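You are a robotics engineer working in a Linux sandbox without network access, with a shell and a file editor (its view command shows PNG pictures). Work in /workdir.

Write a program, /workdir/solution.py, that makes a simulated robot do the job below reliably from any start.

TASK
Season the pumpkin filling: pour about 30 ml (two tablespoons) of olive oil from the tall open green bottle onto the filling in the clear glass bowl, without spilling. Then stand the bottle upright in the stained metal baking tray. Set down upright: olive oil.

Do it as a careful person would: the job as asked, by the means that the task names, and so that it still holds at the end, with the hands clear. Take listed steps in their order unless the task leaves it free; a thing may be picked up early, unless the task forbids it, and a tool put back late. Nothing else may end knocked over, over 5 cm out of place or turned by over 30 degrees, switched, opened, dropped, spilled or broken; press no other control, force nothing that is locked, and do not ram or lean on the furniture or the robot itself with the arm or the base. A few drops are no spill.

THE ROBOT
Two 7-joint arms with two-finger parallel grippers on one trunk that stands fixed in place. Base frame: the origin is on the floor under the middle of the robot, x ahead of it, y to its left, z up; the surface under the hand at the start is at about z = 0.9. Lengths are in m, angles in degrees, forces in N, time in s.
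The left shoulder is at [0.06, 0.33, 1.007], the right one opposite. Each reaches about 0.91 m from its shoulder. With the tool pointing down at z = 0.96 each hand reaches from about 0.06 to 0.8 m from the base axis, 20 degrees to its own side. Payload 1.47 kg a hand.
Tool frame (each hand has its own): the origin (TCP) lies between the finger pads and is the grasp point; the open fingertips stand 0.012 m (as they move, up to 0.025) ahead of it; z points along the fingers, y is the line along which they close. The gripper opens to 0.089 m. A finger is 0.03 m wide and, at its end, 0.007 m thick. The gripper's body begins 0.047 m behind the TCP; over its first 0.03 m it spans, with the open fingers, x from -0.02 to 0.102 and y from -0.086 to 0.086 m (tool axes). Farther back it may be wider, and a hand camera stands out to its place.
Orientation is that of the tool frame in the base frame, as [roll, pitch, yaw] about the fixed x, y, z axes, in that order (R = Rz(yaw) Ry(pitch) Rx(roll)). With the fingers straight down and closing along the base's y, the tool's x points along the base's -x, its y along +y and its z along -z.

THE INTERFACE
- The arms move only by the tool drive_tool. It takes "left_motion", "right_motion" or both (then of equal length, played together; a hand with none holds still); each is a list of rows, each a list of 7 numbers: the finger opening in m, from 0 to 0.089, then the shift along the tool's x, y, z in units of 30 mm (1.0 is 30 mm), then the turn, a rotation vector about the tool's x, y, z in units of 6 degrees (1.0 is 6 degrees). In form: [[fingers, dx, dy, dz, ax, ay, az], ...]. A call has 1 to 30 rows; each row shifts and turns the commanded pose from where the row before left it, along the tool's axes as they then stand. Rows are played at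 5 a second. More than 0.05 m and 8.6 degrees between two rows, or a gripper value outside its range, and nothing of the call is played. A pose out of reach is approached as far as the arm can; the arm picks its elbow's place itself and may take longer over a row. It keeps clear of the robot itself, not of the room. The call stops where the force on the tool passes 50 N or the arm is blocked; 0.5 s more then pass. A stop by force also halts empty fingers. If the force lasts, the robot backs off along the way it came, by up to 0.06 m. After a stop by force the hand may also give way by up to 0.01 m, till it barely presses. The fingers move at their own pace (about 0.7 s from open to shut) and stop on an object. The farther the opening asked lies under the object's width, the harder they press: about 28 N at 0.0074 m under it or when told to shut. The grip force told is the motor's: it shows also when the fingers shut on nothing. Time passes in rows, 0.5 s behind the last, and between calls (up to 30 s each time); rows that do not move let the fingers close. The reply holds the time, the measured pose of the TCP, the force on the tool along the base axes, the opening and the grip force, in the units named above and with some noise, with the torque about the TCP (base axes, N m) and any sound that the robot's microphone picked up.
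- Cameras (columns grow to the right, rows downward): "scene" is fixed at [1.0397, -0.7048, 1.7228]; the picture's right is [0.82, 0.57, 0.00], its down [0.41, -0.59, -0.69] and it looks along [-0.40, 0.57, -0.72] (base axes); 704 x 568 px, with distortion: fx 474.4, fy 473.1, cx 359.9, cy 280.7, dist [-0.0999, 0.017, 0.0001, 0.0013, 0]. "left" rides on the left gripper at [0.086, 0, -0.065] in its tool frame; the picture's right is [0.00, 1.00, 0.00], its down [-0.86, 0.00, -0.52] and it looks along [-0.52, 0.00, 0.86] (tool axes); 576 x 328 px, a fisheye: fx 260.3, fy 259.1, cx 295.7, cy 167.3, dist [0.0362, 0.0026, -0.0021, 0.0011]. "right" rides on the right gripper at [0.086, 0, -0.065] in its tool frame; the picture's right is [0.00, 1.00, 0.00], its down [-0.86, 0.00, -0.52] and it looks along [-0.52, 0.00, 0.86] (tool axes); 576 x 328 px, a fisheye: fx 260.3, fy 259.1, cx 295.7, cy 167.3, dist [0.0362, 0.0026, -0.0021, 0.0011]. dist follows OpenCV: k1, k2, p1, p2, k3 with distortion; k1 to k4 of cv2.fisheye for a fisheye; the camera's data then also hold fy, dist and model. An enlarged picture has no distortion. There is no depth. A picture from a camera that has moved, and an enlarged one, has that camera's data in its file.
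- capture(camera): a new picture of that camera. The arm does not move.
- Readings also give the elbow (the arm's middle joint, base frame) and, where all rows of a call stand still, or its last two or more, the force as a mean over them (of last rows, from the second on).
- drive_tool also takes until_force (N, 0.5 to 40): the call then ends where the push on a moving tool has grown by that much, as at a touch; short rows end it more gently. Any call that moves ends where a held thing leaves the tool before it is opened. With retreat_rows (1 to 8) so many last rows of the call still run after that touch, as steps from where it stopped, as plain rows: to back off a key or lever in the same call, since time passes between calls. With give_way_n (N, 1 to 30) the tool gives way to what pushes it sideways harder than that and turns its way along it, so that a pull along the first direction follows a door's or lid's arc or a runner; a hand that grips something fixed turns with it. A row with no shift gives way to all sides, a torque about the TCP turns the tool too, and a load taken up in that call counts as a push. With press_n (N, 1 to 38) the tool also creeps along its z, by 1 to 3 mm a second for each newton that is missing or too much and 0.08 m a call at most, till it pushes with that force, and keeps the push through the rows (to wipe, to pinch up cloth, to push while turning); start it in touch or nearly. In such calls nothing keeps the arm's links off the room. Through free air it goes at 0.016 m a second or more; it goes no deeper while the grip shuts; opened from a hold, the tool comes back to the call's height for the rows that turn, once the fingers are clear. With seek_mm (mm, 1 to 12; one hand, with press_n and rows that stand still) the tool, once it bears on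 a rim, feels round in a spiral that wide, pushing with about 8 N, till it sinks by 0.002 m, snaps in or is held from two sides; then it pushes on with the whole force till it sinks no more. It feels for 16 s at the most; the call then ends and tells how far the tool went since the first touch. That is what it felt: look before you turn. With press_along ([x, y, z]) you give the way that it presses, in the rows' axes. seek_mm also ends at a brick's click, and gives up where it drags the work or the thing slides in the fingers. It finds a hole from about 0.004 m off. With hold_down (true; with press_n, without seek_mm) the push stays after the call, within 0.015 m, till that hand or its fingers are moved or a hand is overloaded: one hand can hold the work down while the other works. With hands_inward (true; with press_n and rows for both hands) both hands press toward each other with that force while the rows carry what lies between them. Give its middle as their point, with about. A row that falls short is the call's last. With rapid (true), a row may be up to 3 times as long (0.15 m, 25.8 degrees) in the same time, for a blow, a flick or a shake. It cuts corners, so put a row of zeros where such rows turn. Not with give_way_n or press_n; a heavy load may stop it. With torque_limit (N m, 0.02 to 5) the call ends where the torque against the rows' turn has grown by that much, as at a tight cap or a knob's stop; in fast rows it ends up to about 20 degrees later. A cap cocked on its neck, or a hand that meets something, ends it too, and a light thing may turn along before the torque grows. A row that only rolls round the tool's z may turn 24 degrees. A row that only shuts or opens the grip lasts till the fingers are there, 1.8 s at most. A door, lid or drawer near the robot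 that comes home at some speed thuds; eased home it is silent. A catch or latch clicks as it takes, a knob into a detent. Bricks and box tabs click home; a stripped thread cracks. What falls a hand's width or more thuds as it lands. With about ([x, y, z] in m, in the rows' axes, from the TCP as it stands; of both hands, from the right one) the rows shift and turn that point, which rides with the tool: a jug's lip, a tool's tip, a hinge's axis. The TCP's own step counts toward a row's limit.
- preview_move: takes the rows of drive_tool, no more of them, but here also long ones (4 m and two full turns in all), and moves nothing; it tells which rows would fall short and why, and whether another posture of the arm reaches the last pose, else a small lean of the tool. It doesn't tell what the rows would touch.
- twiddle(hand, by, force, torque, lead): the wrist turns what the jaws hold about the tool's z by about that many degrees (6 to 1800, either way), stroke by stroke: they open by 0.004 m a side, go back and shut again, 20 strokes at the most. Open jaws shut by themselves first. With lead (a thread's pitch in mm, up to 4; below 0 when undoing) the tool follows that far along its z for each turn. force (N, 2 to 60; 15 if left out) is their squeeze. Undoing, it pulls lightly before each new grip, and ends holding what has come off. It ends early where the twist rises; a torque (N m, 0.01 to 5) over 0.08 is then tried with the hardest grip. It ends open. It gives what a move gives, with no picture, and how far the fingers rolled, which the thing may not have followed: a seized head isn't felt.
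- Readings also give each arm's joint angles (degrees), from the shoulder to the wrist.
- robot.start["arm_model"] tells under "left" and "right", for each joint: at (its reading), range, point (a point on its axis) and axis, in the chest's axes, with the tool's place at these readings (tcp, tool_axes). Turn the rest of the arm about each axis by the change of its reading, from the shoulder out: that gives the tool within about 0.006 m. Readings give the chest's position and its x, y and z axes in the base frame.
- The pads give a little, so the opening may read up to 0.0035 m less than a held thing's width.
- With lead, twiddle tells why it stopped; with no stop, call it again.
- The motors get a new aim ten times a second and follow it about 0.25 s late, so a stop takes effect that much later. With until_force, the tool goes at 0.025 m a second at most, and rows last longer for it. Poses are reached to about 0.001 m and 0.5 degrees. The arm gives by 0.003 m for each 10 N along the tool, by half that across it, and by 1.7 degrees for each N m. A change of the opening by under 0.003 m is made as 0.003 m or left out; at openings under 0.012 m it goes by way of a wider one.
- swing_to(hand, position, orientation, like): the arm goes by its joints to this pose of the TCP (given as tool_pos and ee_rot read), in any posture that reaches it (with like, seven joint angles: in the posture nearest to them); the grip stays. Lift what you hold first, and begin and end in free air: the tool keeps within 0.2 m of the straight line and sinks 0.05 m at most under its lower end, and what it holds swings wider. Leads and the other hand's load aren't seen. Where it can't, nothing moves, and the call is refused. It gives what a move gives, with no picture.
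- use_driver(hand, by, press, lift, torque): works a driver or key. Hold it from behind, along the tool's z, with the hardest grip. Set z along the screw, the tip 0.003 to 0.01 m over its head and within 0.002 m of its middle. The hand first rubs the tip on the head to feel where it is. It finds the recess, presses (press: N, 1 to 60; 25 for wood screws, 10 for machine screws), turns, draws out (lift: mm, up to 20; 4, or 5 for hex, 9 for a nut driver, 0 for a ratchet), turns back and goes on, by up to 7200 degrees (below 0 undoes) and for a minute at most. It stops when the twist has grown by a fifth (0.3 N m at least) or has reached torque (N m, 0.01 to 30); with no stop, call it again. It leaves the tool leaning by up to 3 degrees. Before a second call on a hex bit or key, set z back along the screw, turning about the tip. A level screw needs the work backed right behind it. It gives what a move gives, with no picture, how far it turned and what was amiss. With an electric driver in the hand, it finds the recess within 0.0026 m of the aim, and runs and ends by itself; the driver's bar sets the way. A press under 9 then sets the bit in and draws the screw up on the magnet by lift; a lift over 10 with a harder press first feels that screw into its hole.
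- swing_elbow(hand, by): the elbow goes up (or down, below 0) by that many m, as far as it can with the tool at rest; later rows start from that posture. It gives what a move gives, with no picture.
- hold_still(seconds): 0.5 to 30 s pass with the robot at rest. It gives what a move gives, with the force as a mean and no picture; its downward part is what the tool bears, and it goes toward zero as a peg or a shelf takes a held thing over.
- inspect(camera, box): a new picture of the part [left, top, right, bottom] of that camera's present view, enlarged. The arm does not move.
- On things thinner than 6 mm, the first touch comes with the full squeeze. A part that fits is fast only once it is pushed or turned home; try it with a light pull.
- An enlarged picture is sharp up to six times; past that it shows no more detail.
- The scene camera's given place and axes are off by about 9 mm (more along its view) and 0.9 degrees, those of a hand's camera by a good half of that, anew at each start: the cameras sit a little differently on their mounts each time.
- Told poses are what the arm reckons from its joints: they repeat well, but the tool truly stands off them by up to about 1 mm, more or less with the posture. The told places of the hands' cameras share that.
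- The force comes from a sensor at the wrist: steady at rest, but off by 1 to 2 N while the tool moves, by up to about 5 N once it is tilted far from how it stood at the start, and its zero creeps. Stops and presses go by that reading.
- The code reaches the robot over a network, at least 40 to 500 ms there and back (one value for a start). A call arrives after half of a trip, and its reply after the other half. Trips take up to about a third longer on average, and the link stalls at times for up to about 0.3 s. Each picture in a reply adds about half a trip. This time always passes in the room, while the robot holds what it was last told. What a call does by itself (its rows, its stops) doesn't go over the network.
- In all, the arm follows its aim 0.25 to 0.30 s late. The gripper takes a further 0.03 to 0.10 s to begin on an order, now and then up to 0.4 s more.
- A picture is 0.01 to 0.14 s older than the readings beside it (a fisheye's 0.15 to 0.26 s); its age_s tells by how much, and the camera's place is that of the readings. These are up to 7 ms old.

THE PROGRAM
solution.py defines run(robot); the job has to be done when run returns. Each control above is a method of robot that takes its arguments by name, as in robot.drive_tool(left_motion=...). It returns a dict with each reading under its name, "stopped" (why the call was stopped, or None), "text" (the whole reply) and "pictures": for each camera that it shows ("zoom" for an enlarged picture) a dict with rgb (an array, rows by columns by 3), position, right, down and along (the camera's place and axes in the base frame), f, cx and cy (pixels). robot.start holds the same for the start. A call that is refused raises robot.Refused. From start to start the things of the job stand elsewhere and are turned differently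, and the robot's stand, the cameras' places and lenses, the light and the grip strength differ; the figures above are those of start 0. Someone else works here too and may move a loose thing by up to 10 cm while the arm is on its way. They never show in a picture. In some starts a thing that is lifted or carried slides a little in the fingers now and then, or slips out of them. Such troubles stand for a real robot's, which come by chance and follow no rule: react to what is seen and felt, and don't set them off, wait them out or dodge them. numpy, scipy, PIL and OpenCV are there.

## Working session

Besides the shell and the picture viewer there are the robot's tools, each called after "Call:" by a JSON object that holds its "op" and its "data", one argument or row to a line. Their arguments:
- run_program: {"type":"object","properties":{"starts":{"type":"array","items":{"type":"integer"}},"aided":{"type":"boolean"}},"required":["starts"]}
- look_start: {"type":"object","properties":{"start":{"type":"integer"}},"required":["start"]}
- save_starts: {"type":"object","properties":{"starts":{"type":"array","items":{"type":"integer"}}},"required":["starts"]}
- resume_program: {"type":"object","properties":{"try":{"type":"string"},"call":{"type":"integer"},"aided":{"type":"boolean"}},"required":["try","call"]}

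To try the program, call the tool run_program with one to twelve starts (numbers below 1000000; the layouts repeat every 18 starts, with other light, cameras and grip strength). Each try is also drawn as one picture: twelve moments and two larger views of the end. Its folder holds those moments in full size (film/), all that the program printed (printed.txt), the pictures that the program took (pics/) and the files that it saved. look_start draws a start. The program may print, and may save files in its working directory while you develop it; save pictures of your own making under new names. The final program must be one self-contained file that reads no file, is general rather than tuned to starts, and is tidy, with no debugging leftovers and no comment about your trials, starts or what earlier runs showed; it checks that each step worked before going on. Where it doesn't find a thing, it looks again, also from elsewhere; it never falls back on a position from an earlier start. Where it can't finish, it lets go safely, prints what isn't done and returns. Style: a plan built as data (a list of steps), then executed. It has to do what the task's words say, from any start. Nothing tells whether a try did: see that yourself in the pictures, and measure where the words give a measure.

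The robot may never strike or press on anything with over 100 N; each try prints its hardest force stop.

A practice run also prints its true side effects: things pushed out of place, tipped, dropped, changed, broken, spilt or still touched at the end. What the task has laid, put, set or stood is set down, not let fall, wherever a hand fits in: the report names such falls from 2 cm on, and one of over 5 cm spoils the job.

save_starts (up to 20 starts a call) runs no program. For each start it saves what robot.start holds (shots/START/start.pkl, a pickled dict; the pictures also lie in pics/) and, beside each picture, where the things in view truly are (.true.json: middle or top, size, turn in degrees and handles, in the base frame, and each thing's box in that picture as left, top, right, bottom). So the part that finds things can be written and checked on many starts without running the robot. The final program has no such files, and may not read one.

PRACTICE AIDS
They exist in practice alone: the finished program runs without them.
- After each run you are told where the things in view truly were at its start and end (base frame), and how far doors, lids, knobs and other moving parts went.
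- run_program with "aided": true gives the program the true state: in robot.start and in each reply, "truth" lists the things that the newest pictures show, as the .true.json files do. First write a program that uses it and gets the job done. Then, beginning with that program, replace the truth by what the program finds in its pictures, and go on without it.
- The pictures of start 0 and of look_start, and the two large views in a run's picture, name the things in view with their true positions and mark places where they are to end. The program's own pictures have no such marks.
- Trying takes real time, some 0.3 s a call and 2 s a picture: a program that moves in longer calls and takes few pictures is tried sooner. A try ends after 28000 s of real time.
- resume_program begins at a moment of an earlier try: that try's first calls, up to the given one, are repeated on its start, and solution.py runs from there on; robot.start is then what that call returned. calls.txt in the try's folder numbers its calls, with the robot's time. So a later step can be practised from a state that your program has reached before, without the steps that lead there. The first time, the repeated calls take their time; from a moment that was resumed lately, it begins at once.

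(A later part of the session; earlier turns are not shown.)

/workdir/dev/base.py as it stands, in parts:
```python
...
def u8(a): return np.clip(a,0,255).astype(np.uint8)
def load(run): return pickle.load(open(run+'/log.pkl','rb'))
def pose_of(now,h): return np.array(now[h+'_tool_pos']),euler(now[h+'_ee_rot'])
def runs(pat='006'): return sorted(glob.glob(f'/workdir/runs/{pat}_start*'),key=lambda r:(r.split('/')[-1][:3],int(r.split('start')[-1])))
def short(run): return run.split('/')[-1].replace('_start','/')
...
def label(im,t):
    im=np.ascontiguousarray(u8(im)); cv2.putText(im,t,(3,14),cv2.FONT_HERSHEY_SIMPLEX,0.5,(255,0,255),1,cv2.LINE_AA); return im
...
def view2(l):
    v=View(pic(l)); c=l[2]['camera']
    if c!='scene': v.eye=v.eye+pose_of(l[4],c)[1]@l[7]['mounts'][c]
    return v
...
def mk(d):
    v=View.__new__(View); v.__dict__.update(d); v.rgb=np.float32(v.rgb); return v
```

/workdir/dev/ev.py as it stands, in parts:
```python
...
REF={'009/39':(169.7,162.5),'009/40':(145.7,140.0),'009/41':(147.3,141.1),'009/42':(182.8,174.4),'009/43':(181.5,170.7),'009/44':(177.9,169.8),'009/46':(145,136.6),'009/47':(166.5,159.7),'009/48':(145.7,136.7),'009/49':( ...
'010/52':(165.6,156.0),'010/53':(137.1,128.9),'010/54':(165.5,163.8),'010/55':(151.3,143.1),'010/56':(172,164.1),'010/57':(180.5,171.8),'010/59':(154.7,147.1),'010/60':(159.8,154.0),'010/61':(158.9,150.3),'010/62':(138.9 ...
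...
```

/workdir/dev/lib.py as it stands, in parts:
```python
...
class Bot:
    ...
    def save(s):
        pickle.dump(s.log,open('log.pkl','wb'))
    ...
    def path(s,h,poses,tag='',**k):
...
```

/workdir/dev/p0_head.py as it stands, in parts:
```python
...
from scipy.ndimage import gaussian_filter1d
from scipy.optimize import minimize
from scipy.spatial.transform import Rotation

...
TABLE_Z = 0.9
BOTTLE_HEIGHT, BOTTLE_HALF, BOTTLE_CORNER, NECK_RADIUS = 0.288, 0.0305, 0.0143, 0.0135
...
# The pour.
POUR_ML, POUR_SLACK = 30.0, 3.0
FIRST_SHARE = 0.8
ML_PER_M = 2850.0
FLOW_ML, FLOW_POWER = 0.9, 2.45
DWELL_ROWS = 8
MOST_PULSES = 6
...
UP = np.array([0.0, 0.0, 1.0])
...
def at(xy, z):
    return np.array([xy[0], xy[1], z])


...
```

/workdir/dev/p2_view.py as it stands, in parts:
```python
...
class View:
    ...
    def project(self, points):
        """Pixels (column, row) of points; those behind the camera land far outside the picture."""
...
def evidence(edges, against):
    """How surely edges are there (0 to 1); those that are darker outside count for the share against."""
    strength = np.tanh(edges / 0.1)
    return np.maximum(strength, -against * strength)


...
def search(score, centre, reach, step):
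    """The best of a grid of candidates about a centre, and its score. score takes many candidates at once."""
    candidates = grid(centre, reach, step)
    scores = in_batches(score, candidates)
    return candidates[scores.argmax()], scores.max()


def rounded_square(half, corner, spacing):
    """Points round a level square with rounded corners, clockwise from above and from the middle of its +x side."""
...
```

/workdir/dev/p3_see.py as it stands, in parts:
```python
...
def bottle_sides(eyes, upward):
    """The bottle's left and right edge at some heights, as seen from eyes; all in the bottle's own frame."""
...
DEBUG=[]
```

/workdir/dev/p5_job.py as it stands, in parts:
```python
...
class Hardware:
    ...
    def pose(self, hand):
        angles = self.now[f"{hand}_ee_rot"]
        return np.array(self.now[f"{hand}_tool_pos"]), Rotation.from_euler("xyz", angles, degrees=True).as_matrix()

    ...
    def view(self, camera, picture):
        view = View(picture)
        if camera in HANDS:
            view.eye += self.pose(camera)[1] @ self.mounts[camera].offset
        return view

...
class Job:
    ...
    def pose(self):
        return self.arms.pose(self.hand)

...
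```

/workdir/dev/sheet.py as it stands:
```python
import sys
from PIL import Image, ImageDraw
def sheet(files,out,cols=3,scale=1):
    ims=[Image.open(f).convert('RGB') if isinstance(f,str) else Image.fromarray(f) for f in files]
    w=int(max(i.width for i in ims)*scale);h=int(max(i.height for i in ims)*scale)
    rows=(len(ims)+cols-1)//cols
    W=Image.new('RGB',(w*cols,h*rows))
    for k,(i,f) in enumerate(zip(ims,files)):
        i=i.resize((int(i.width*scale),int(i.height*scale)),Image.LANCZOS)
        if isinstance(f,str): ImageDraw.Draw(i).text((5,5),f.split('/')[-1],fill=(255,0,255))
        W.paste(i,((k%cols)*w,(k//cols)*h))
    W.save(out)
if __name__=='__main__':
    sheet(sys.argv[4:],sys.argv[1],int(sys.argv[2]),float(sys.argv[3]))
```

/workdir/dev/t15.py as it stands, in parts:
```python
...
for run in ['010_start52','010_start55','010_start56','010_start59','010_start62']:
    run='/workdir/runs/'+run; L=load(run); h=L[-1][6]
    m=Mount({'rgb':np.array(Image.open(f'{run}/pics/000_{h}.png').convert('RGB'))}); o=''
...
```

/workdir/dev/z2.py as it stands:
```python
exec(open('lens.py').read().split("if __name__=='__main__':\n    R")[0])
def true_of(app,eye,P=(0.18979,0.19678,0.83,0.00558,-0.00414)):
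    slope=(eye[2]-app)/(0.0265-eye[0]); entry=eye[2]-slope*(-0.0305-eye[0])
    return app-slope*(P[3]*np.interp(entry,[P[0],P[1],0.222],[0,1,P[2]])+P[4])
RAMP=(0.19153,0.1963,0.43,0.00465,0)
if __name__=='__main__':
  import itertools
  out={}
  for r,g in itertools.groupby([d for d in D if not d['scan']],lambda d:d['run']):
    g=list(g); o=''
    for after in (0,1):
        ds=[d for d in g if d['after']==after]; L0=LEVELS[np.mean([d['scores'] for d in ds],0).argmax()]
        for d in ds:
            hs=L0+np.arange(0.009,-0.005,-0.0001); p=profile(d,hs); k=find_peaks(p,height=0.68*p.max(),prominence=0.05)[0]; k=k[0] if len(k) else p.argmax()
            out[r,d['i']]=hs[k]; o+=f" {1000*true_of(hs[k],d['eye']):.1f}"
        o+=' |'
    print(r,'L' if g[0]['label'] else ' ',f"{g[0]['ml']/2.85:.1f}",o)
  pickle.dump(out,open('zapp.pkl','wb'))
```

```bash
cd /workdir/dev; cp p4_gauge.py old_p4b.txt; cp p5_job.py old_p5b.txt; cp p0_head.py old_p0b.txt; cp p3_see.py old_p3b.txt
cat > p4_gauge.py <<'EOF'


# ---------------------------------------------------------------- the bottle in the hand

LEVELS = np.arange(0.09, 0.188, 0.00025)
OIL_HALF = 0.0265
OIL_RIM = rounded_square(OIL_HALF, 0.012, 0.0013)
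OIL_RIM = np.roll(OIL_RIM, len(OIL_RIM) // 4, axis=0)[:len(OIL_RIM) // 2]
RIM_WEIGHTS = np.select([OIL_RIM[:, 0] > OIL_HALF - 0.0002, OIL_RIM[:, 0] > 0.0145], [0.5, 1.0], 0.3)


def held_axes(pose):
    """The axes of a bottle that the hand holds, as rows: ahead, left and up."""
    return np.array([pose[1][:, 2], -pose[1][:, 1], pose[1][:, 0]])


def fit_shoulder(view, axes, expected, doubt):
    """Where the camera is in the held bottle's frame, and how well the bottle's outline shows there (0 to 1)."""
    eye, doubt = expected, np.array(doubt)
    for blur, reach, step in ((1.4, 2.5 * doubt, (0.0005, 0.0005, 0.001)), (1.0, 0.0008, (0.0002, 0.0002, 0.0001))):
        slopes = view.slopes(blur)

        def score(eyes):
            outlines = view.eye + (bottle_sides(eyes, np.arange(0.16, 0.26, 0.0015)) - eyes[:, None, None]) @ axes
            rows = view.project(outlines)[..., 1]
            weights = (rows > 2) * (rows < 0.8 * view.size[1]) * np.minimum(np.abs(np.gradient(rows, axis=2)), 8)
            shown = (evidence(view.edges(slopes, outlines), 0.7) * weights).sum((1, 2)) / (weights.sum((1, 2)) + 1)
            return shown - 0.01 * (((eyes - expected) / doubt) ** 2).sum(1)

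        eye, clearness = search(score, eye, reach, step)
    return eye, clearness


def seeming_levels(eye):
    """At what heights the far edge of oil at LEVELS seems to lie, as the glass bends the line of sight."""
    seeming = np.arange(0.06, 0.22, 0.0005)
    slope = (eye[2] - seeming) / (OIL_HALF - eye[0])
    entry = eye[2] + slope * (BOTTLE_HALF + eye[0])
    return np.interp(LEVELS, seeming - slope * np.interp(entry, *GLASS_BEND), seeming)


def level_scores(view, axes, eye):
    """How well the far half of the oil's edge shows at each of LEVELS, looking in through the bottle's wall."""
    outlines, slopes = OIL_RIM + seeming_levels(eye)[:, None, None] * UP - eye, view.slopes(0.9)
    edges = [view.edges(slopes, view.eye + (outlines + [0, aside, 0]) @ axes) for aside in np.linspace(-0.0012, 0.0012, 7)]
    scores = (evidence(2 * np.array(edges), 0.6) @ RIM_WEIGHTS).max(0) / RIM_WEIGHTS.sum()
    rise = LEVELS - LEVELS[:, None]
    just_above = np.where((rise > 0.0019) & (rise < 0.0054), scores - np.median(scores), 0).max(1)
    return scores - 0.4 * just_above  # The oil climbs the wall, and only the topmost of its edges counts.


class Gauge:
    """Reads from the hand's own camera at what height the bottle is held, and where the oil may stand in it."""

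    def __init__(self, view, pose):
        """view and pose are those with the bottle gripped, but still standing."""
        axes, self.first_held_at = held_axes(pose), pose[0][2] - TABLE_Z
        expected = axes @ (view.eye - at(pose[0], TABLE_Z))
        self.first_eye, self.clearness = fit_shoulder(view, axes, expected, (0.004, 0.0015, 0.0015))

    def read(self, view, pose):
        """(the height at which the bottle is held, the scores of LEVELS), or None if no bottle shows."""
        axes = held_axes(pose)
        eye, clearness = fit_shoulder(view, axes, self.first_eye + 0.015 * UP, (0.0007, 0.0007, 0.02))
        if clearness < 0.5:
            return None
        return self.first_held_at + eye[2] - self.first_eye[2], level_scores(view, axes, eye)


def onset(level):
    """The tilt at which oil of a level begins to run over the lip."""
    return ONSET_EMPTY - ONSET_PER_M * level


def flow(level, tilt):
    """The ml that one go at a tilt pours; the lip acts as a weir."""
    return FLOW_ML * np.maximum(tilt - onset(level), 0) ** FLOW_POWER


def tilt_for(level, amount):
    return onset(level) + (amount / FLOW_ML) ** (1 / FLOW_POWER)


class Oil:
    """The tilt of each go, and what the pictures showed of the oil before the first go and after each."""

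    def __init__(self):
        self.tilts, self.sightings = [], [[]]
EOF
python - <<'EOF'
import re
s=open('/workdir/dev/p0_head.py').read()
s=s.replace("""POUR_ML, POUR_SLACK = 30.0, 3.0
FIRST_SHARE = 0.8
ML_PER_M = 2850.0
FLOW_ML, FLOW_POWER = 0.9, 2.45
""","""POUR_ML, POUR_SLACK = 30.0, 2.5
FIRST_SHARE = 0.7
ML_PER_M = 2970.0
ONSET_EMPTY, ONSET_PER_M = 96.07, 82.0
FLOW_ML, FLOW_POWER = 0.86, 2.45
GLASS_BEND = ((0.1898, 0.1968, 0.222), (-0.0041, 0.0014, 0.0005))
""").replace("from scipy.optimize import minimize\n","")
open('/workdir/dev/p0_head.py','w').write(s)
s=open('/workdir/dev/p3_see.py').read()
s=re.sub(r'^ *(if facing > 0.3: )?DEBUG.*\n?','',s,flags=re.M)
open('/workdir/dev/p3_see.py','w').write(s)
EOF
grep -n DEBUG p*.py; tail -5 p3_see.py
cat > j1.py <<'EOF'
# collect, for each logged run with a known amount, the gauge readings in order
exec(open('base.py').read())
import re
TRUE=json.load(open('true_ml.json'))
f='jdata.pkl'; out=pickle.load(open(f,'rb')) if os.path.exists(f) and 'new' not in sys.argv else {}
for run in runs('00[89]')+runs('0[1-9][0-9]'):
    r=short(run)
    if r in out or not os.path.exists(run+'/log.pkl'): continue
    L=load(run); seq=[]; g=None; last=None
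    tilts=[float(x) for x in re.findall(r'(?:tilt|Tipped to) ([\d.]+)',open(run+'/printed.txt').read())]
    n=0
    for i,l in enumerate(L):
        h=l[6]
        if 'tip_bottle' in l[1] and (i+1==len(L) or 'tip_bottle' not in L[i+1][1]): 
            if n<len(tilts): seq.append(dict(tilt=tilts[n])); n+=1
        if not(l[0]=='capture' and l[2]['camera']==h and l[4][h+'_finger_gap']<0.08) or 'scan' in l[1]: continue
        v=view2(l); pose=pose_of(l[4],h)
        if l[1][0]=='grip_bottle': g=Gauge(v,pose); eye,c,held=g.first_eye,g.clearness,g.first_held_at
        else:
            eye,c=fit_shoulder(v,held_axes(pose),g.first_eye+0.015*UP,(0.0007,0.0007,0.02)); held=g.first_held_at+eye[2]-g.first_eye[2]
        v.rgb=u8(v.rgb)
        seq.append(dict(i=i,tag=l[1],v=v.__dict__,pose=pose,eye=eye,c=c,held=held,label=l[7]['label']))
    out[r]=seq
pickle.dump(out,open(f,'wb')); print(len(out))
EOF
time python j1.py
```

```text
                                for layer, template in zip(pair, templates)) for pair in layers]
        index, score = agreed_place(views, charts)
        if score > best[0]:
            best = (score, (PLACES[index], yaw))
    return best[1]
26
real	1m31.206s
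user	1m30.711s
sys	0m2.521s
```

```bash
cd /workdir/dev; cat > j2.py <<'EOF'
exec(open('base.py').read())
J=pickle.load(open('jdata.pkl','rb')); TRUE=json.load(open('true_ml.json'))
exec([l for l in open('ev.py').read().split('\nif os')[0].split('\n',1)][1])
for r,seq in J.items():
    for d in seq:
        if 'v' in d: d['V']=mk(d['v']); d['ax']=held_axes(d['pose'])
def stages(seq,fn=level_scores,raised=False):
    S=[[]]; T=[]
    for d in seq:
        if 'tilt' in d: T.append(d['tilt']); S.append([])
        elif d['c']>=0.5 and d['tag'][-1]!='carry_to_tray' and (raised or not(T and S[-1])): S[-1].append((d['held'],fn(d['V'],d['ax'],d['eye']),d))
    return S,T
def viterbi(S,T,k=0.03,cap=0.3,s0=0.0006,s1=0.1):
    mean=lambda s:np.mean([x[1] for x in s],0)*min(len(s),3)**0.5
    total=mean(S[0]); ch=[]
    for t,s in zip(T,S[1:]):
        ex=flow(LEVELS,t)[:,None]/ML_PER_M; drop=LEVELS[:,None]-LEVELS
        P=total[:,None]-np.minimum(k*((drop-ex)/(s0+s1*ex))**2,cap)-(drop<-0.001)
        ch.append(P.argmax(0)); total=P.max(0)+mean(s)
    idx=[total.argmax()]; m=total.max()-total[np.abs(LEVELS-LEVELS[idx[0]])>0.0025].max()
    for c in ch[::-1]: idx.insert(0,c[idx[0]])
    return LEVELS[idx],m
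def near(s,L,w=0.0013):
    n=np.abs(LEVELS-L)<w; return LEVELS[n][s[n].argmax()]
if __name__=='__main__':
  E=[]
  for r,seq in J.items():
    S,T=stages(seq); l0,m0=viterbi(S[:1],[]); Ls,m=viterbi(S,T)
    meas=sum(near(a[-1][1],x)-near(b[0][1],y) for a,b,x,y in zip(S,S[1:],Ls,Ls[1:]))*ML_PER_M
    fl=sum(flow(x,t) for x,t in zip(Ls,T)); vit=(Ls[0]-Ls[-1])*ML_PER_M
    t=TRUE.get(r,np.nan); E.append((meas-t,fl-t,vit-t,S[1][0][0]-S[0][-1][0]))
    print(f"{r} {'L' if S[0][-1][2]['label'] else ' '} n{len(S[0])} ref {REF.get(r)} first {1000*l0[0]:.1f} m {m0:.2f} -> {np.round(1000*Ls,1)} m {m:.2f} | true {t} meas {meas-t:+.1f} vit {vit-t:+.1f} flow {fl-t:+.1f} held {1000*S[0][-1][0]:.0f} {1000*S[1][0][0]:.0f}")
  E=np.array(E); E=E[~np.isnan(E[:,0])]; print(E.mean(0),E.std(0))
  for w in (0.3,0.5,0.7): print(w,(w*E[:,0]+(1-w)*E[:,1]).std(),(w*E[:,2]+(1-w)*E[:,1]).std())
EOF
time python j2.py
```

```text
008/37   n5 ref None first 159.8 m 0.49 -> [159.8 149.8] m 0.02 | true nan meas +nan vit +nan flow +nan held 125 131
008/38   n4 ref None first 163.0 m 0.82 -> [163.  155.8 151.5] m 0.34 | true nan meas +nan vit +nan flow +nan held 133 133
009/39   n4 ref (169.7, 162.5) first 169.8 m 0.95 -> [169.8 162.5] m 0.85 | true 23 meas -1.5 vit -1.5 flow +0.5 held 130 130
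009/40   n5 ref (145.7, 140.0) first 146.0 m 0.83 -> [145.8 139.5] m 0.61 | true 15 meas +4.3 vit +3.6 flow +0.7 held 139 149
009/41   n4 ref (147.3, 141.1) first 147.5 m 0.86 -> [147.5 141. ] m 0.67 | true 18 meas +1.3 vit +1.3 flow +5.6 held 126 125
009/42   n4 ref (182.8, 174.4) first 183.0 m 0.65 -> [183. 174.] m 0.53 | true 25 meas +1.7 vit +1.7 flow +0.3 held 125 125
009/43   n5 ref (181.5, 170.7) first 182.0 m 0.63 -> [182. 171.] m 0.64 | true 33 meas +0.4 vit -0.3 flow -2.6 held 125 125
009/44   n4 ref (177.9, 169.8) first 177.5 m 0.82 -> [177.5 169.5] m 0.81 | true 23 meas +1.5 vit +0.8 flow +1.8 held 129 129
009/46   n5 ref (145, 136.6) first 145.0 m 0.85 -> [145.  137.3] m 0.49 | true 24 meas -1.7 vit -1.0 flow -0.3 held 126 126
009/47 L n6 ref (166.5, 159.7) first 166.5 m 0.66 -> [166.8 159.8] m 0.16 | true 21 meas -0.2 vit -0.2 flow +3.2 held 125 125
009/48   n4 ref (145.7, 136.7) first 145.8 m 0.33 -> [145.5 136.8] m 0.42 | true 25 meas +0.2 vit +1.0 flow -0.7 held 124 124
009/49   n5 ref (167.8, 164.1) first 168.0 m 0.39 -> [168.  164.3] m 0.56 | true 10 meas +1.9 vit +1.1 flow -0.3 held 133 136
009/50   n5 ref (162.4, 155.2) first 163.0 m 0.55 -> [163.  156.5] m 0.34 | true 23 meas -3.0 vit -3.7 flow -0.8 held 130 142
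009/51 L n4 ref (154.3, 145.7) first 154.5 m 0.76 -> [154.5 145.8] m 0.26 | true 25 meas +3.2 vit +1.0 flow +4.4 held 126 126
010/52 L n10 ref (165.6, 156.0) first 166.0 m 0.02 -> [168.3 157.3] m 0.40 | true 28 meas +4.7 vit +4.7 flow +4.9 held 125 127
010/53   n5 ref (137.1, 128.9) first 137.0 m 0.57 -> [137.  129.3] m 0.45 | true 23 meas +0.0 vit +0.0 flow +0.1 held 125 125
010/54   n7 ref (165.5, 163.8) first 165.5 m 0.51 -> [165.5 163.8] m 0.51 | true 5 meas +0.2 vit +0.2 flow +4.4 held 124 124
010/55   n9 ref (151.3, 143.1) first 151.0 m 0.38 -> [151. 143.] m 0.29 | true 24 meas +0.5 vit -0.2 flow -3.2 held 130 136
010/56   n4 ref (172, 164.1) first 172.0 m 1.02 -> [172.  164.5] m 0.82 | true 23 meas +0.0 vit -0.7 flow +1.3 held 131 131
010/57   n5 ref (180.5, 171.8) first 180.5 m 0.76 -> [180.5 172.3] m 0.71 | true 27 meas -3.2 vit -2.5 flow -1.9 held 125 132
010/59   n4 ref (154.7, 147.1) first 155.0 m 0.85 -> [155.  147.3] m 0.66 | true 25 meas -1.2 vit -2.0 flow -1.9 held 126 126
010/60   n10 ref (159.8, 154.0) first 159.8 m 0.46 -> [159.8 155. ] m 0.07 | true 17 meas -2.1 vit -2.9 flow +0.7 held 143 143
010/61   n5 ref (158.9, 150.3) first 159.3 m 0.96 -> [159.3 151. ] m 0.45 | true 25 meas -0.5 vit -0.5 flow -1.2 held 126 126
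010/62   n5 ref (138.9, 130.3) first 139.8 m 0.58 -> [139.8 130.8] m 0.61 | true 25 meas +1.0 vit +1.7 flow -1.0 held 125 126
010/63   n8 ref (154.1, 145.5) first 154.3 m 0.61 -> [154.  145.3] m 0.42 | true 25 meas +2.5 vit +1.0 flow -4.1 held 128 128
010/64   n5 ref (140.9, 134.4) first 141.3 m 0.79 -> [141.3 134.5] m 0.59 | true 19 meas +0.3 vit +1.0 flow +5.2 held 125 125
[0.4284375  0.62862393 0.15       0.00173333] [1.99227738 2.68687076 1.86941014 0.00348839]
0.3 2.149173046294825 2.1574968666675343
0.5 1.9129409614951778 1.9063675197493122
0.7 1.821785566592685 1.7790336243219185
real	0m5.542s
user	0m4.646s
sys	0m1.083s
```

```bash
cd /workdir/dev; cat > s2.py <<'EOF'
exec(open('base.py').read())
for run in runs('007')+runs('008')+runs('009')+runs('010'):
    L=load(run); out=''; prev=None; tp=None
    for i,l in enumerate(L):
        h=l[6]
        if not h or l[4][h+'_finger_gap']>0.08: prev=None; continue
        t=[x for x in l[3].get('truth',[]) or [] if x['name']=='olive oil bottle']
        if not t: continue
        pose=pose_of(l[4],h); th=1000*(0.144-(pose[1].T@(np.array(t[0]['centre'])-pose[0]))[0])
        if prev is None: out+=f' [{th:.0f}]'; t0=l[4]['time']
        elif abs(th-prev)>2: out+=f" {l[1][-1][:14]}:{l[0][:5]}@{l[4]['time']-t0:.0f}s(dt{l[4]['time']-tp:.1f}){th-prev:+.0f}"
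        prev=th; tp=l[4]['time']
    if out.count(':'): print(short(run),out)
EOF
python s2.py
```

```text
008/37  [125] pour:drive@28s(dt4.0)+5
008/38  [126] lift_bottle:drive@2s(dt2.1)+5 carry_to_bowl:drive@8s(dt3.1)+3 pour:drive@36s(dt3.6)+9 pour:drive@42s(dt6.0)+4 release:drive@72s(dt6.2)+4 [125] carry_to_tray:drive@10s(dt6.7)+9
009/39  [126] carry_to_bowl:drive@9s(dt4.1)+4 carry_to_tray:drive@37s(dt7.9)+3
009/40  [126] carry_to_bowl:drive@13s(dt5.9)+12 pour:drive@34s(dt6.1)+10
009/44  [126] carry_to_bowl:drive@10s(dt4.8)+3 carry_to_tray:drive@41s(dt8.7)+14
009/49  [125] carry_to_bowl:drive@15s(dt7.3)+7 pour:drive@30s(dt4.8)+4
009/50  [125] carry_to_bowl:drive@18s(dt4.7)+4 pour:drive@26s(dt3.8)+7 pour:drive@32s(dt5.9)+4
010/52  [126] [125] carry_to_tray:drive@44s(dt6.9)+12
010/54  [126] lift_bottle:drive@3s(dt2.7)+29 [125]
010/55  [125] [126] lift_bottle:drive@2s(dt2.3)+4 pour:drive@33s(dt3.7)+3 pour:drive@39s(dt5.9)+3
010/56  [125] lift_bottle:drive@3s(dt3.0)+19 [125] lift_bottle:drive@2s(dt2.4)+6
010/57  [125] pour:drive@33s(dt6.0)+7 carry_to_tray:drive@52s(dt10.4)+3
010/60  [125] lift_bottle:drive@3s(dt3.2)+28 [125] lift_bottle:drive@2s(dt2.5)+5 carry_to_bowl:drive@12s(dt5.8)+5 carry_to_bowl:drive@19s(dt5.7)+6 pour:drive@30s(dt4.1)+2 carry_to_tray:drive@67s(dt10.1)+17 carry_to_tray:drive@69s(dt1.4)+5 release:drive@80s(dt7.6)+4 release:drive@85s(dt5.5)+11 [125] carry_to_tray:drive@13s(dt8.7)+10
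010/63  [126] carry_to_bowl:drive@20s(dt5.8)+2 carry_to_tray:drive@68s(dt9.4)+2
```

```bash
cd /workdir/dev; cat > j3.py <<'EOF'
exec(open('j2.py').read().split("if __name__")[0])
rows=[(d['held'],d['c'],r,d['i'],d['tag'][0]) for r,seq in J.items() for d in seq if 'v' in d]
print('low:',[(round(1000*h),round(float(c),2),r,i,t) for h,c,r,i,t in rows if c<0.62])
print('big:',[(round(1000*h),round(float(c),2),r,i) for h,c,r,i,t in rows if h>0.142])
print('first:',np.round(sorted(c for h,c,r,i,t in rows if t=='grip_bottle'),2))
for k,s0,s1 in ((0.03,0.0006,0.1),(0.06,0.0006,0.1),(0.1,0.0006,0.1),(0.06,0.0003,0.1),(0.15,0.0006,0.1)):
  for cap in (0.3,0.5):
    E=[]
    for r,seq in J.items():
        if r not in TRUE: continue
        S,T=stages(seq); Ls,m=viterbi(S,T,k,cap,s0,s1); E.append((Ls[0]-Ls[-1])*ML_PER_M-TRUE[r])
    print(k,s0,cap,np.round([np.mean(E),np.std(E),np.min(E),np.max(E)],2))
ims=[]
for r,seq in J.items():
    for d in seq:
        if 'v' in d and d['held']>0.147:
            im=u8(d['V'].rgb).copy(); o=d['V'].project(d['V'].eye+(bottle_sides(d['eye'][None],np.arange(0.16,0.26,0.003))[0]-d['eye'])@d['ax'])
            for p in o.reshape(-1,2): cv2.circle(im,(int(p[0]),int(p[1])),1,(255,0,0),-1)
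            ims.append(label(im,f"{r} {1000*d['held']:.0f} c{d['c']:.2f}"))
ims=ims[:6]
while len(ims)%2: ims.append(0*ims[0])
Image.fromarray(np.vstack([np.hstack(ims[i:i+2]) for i in range(0,len(ims),2)])).save('/tmp/j3.png')
EOF
python j3.py
```

```text
low: [(125, 0.6, '009/47', 63, 'carry_to_tray'), (125, 0.61, '009/47', 70, 'set_down'), (156, 0.47, '010/54', 61, 'lift_bottle'), (125, 0.35, '010/56', 55, 'grip_bottle'), (146, 0.47, '010/56', 58, 'lift_bottle'), (165, 0.41, '010/60', 129, 'carry_to_tray')]
big: [(146, 0.67, '008/38', 48), (146, 0.7, '008/38', 53), (149, 0.7, '009/40', 42), (149, 0.7, '009/40', 46), (149, 0.7, '009/40', 50), (149, 0.66, '009/40', 56), (149, 0.66, '009/40', 63), (142, 0.71, '009/44', 51), (142, 0.68, '009/44', 58), (142, 0.69, '009/50', 44), (142, 0.69, '009/50', 48), (142, 0.71, '009/50', 52), (142, 0.7, '009/50', 58), (142, 0.67, '009/50', 65), (156, 0.47, '010/54', 61), (146, 0.47, '010/56', 58), (153, 0.62, '010/60', 60), (144, 0.72, '010/60', 104), (143, 0.74, '010/60', 108), (143, 0.73, '010/60', 114), (143, 0.73, '010/60', 118), (143, 0.73, '010/60', 122), (165, 0.41, '010/60', 129)]
first: [0.35 0.65 0.68 0.73 0.73 0.74 0.76 0.76 0.76 0.76 0.76 0.77 0.77 0.78
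 0.78 0.79 0.8  0.8  0.81 0.82 0.83 0.83 0.84 0.85 0.85 0.86 0.86 0.86
 0.86 0.88 0.88 0.88 0.89]
0.03 0.0006 0.3 [ 0.15  1.87 -3.69  4.67]
0.03 0.0006 0.5 [ 0.15  1.87 -3.69  4.67]
0.06 0.0006 0.3 [ 0.4   1.82 -3.69  4.67]
0.06 0.0006 0.5 [ 0.4   1.82 -3.69  4.67]
0.1 0.0006 0.3 [ 0.43  1.76 -2.95  4.67]
0.1 0.0006 0.5 [ 0.43  1.76 -2.95  4.67]
0.06 0.0003 0.3 [ 0.43  1.76 -2.95  4.67]
0.06 0.0003 0.5 [ 0.43  1.76 -2.95  4.67]
0.15 0.0006 0.3 [ 0.49  1.83 -2.95  4.67]
0.15 0.0006 0.5 [ 0.49  1.83 -2.95  4.67]
```

View /tmp/j3.png

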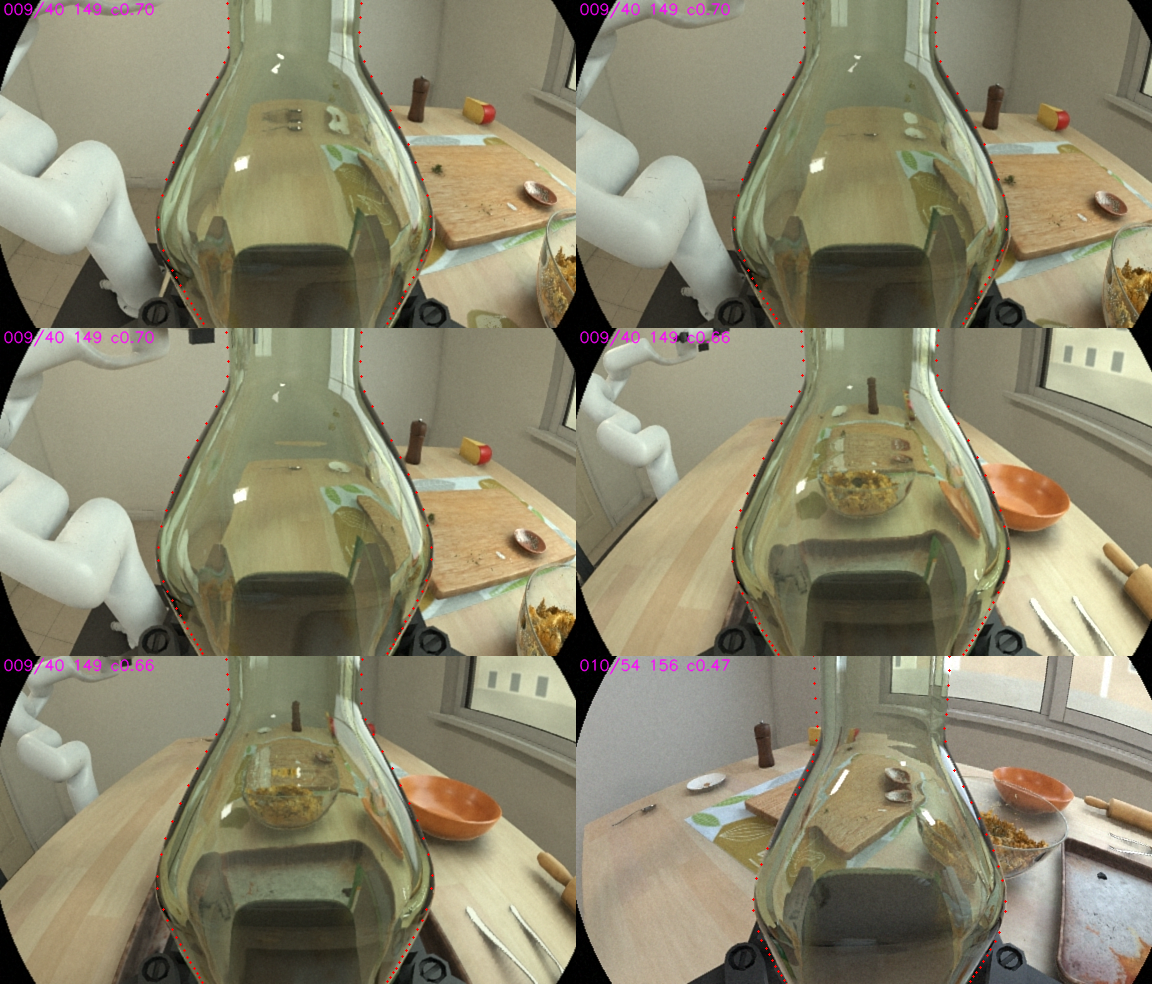

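```bash
cd /workdir/dev; cat > j4.py <<'EOF'
exec(open('j2.py').read().split("if __name__")[0])
ims=[]
for r,ii in (('010/56',(55,58)),('010/60',(129,)),('010/54',(58,61)),('009/47',(63,))):
    L=load('/workdir/runs/'+r.replace('/','_start'))
    for d in J[r]:
        if d.get('i') in ii:
            im=u8(d['V'].rgb).copy(); o=d['V'].project(d['V'].eye+(bottle_sides(d['eye'][None],np.arange(0.16,0.26,0.003))[0]-d['eye'])@d['ax'])
            for p in o.reshape(-1,2): cv2.circle(im,(int(p[0]),int(p[1])),1,(255,0,0),-1)
            ims.append(label(im,f"{r} {d['i']} {1000*d['held']:.0f} c{d['c']:.2f}"))
            l=L[d['i']]; t=l[5]['olive oil bottle']; h=l[6]
            print(r,d['i'],d['tag'],np.round(1000*d['eye'],1),'true centre in hand',np.round(1000*d['ax']@(np.array(t['centre'])-d['pose'][0]),1),'eye from tcp',np.round(1000*d['ax']@(d['V'].eye-d['pose'][0]),1),l[4][h+'_finger_gap'],{k:v for k,v in t.items() if k not in('centre','box','size','name')})
            print('   free fit',fit_shoulder(d['V'],d['ax'],d['eye'],(0.004,0.002,0.003)))
while len(ims)%2: ims.append(0*ims[0])
Image.fromarray(np.vstack([np.hstack(ims[i:i+2]) for i in range(0,len(ims),2)])).save('/tmp/j3.png')
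EOF
python j4.py
```

```text
010/56 55 ['grip_bottle', 'grip_bottle'] [-58.5  -6.6 206.3] true centre in hand [-0.5 -0.2 19.2] eye from tcp [-48.5  -4.1  82.4] 0.0612 {'yaw': -75.0, 'tilt': 0, 'foot_top_z': [0.9, 1.188]}
   free fit (array([-0.06197877, -0.0043775 ,  0.2072    ]), np.float64(0.8016258597018486))
010/56 58 ['lift_bottle'] [-59.9  -4.4 227.6] true centre in hand [0.3 0.  0.2] eye from tcp [-48.3  -4.4  82.2] 0.0612 {'yaw': -75.0, 'tilt': 0, 'foot_top_z': [0.926, 1.214]}
   free fit (array([-0.06207877, -0.0043775 ,  0.2266    ]), np.float64(0.8032880968520889))
010/60 129 ['carry_to_tray'] [-62.3   7.6 253.4] true centre in hand [ -0.6  -0.2 -19.9] eye from tcp [-61.5   8.   88.4] 0.0611 {'yaw': 114.0, 'tilt': 1, 'foot_top_z': [0.923, 1.212]}
   free fit (array([-0.06353401,  0.00780537,  0.25384941]), np.float64(0.4902550930370437))
010/54 58 ['grip_bottle', 'grip_bottle'] [-56.9   2.7 211. ] true centre in hand [-4.6 -1.3 17.8] eye from tcp [-61.1   1.1  84. ] 0.0616 {'yaw': 38.0, 'tilt': 0, 'foot_top_z': [0.9, 1.188]}
   free fit (array([-0.0568731 ,  0.00273555,  0.21102453]), np.float64(0.7633636890635256))
010/54 61 ['lift_bottle'] [-56.6   2.  241.1] true centre in hand [ -2.7  -0.5 -11.1] eye from tcp [-61.3   1.1  84.4] 0.0612 {'yaw': 36.0, 'tilt': 0, 'foot_top_z': [0.915, 1.203]}
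   free fit (array([-0.0565731 ,  0.00203555,  0.24112453]), np.float64(0.4924938896045296))
009/47 63 ['carry_to_tray'] [-71.1  -1.4 221.1] true centre in hand [-2.4  0.8 19.7] eye from tcp [-70.8  -4.   95.2] 0.0628 {'yaw': -137.0, 'tilt': 0, 'foot_top_z': [0.946, 1.234]}
   free fit (array([-0.0712552 , -0.00141591,  0.221     ]), np.float64(0.6090311162561196))
```

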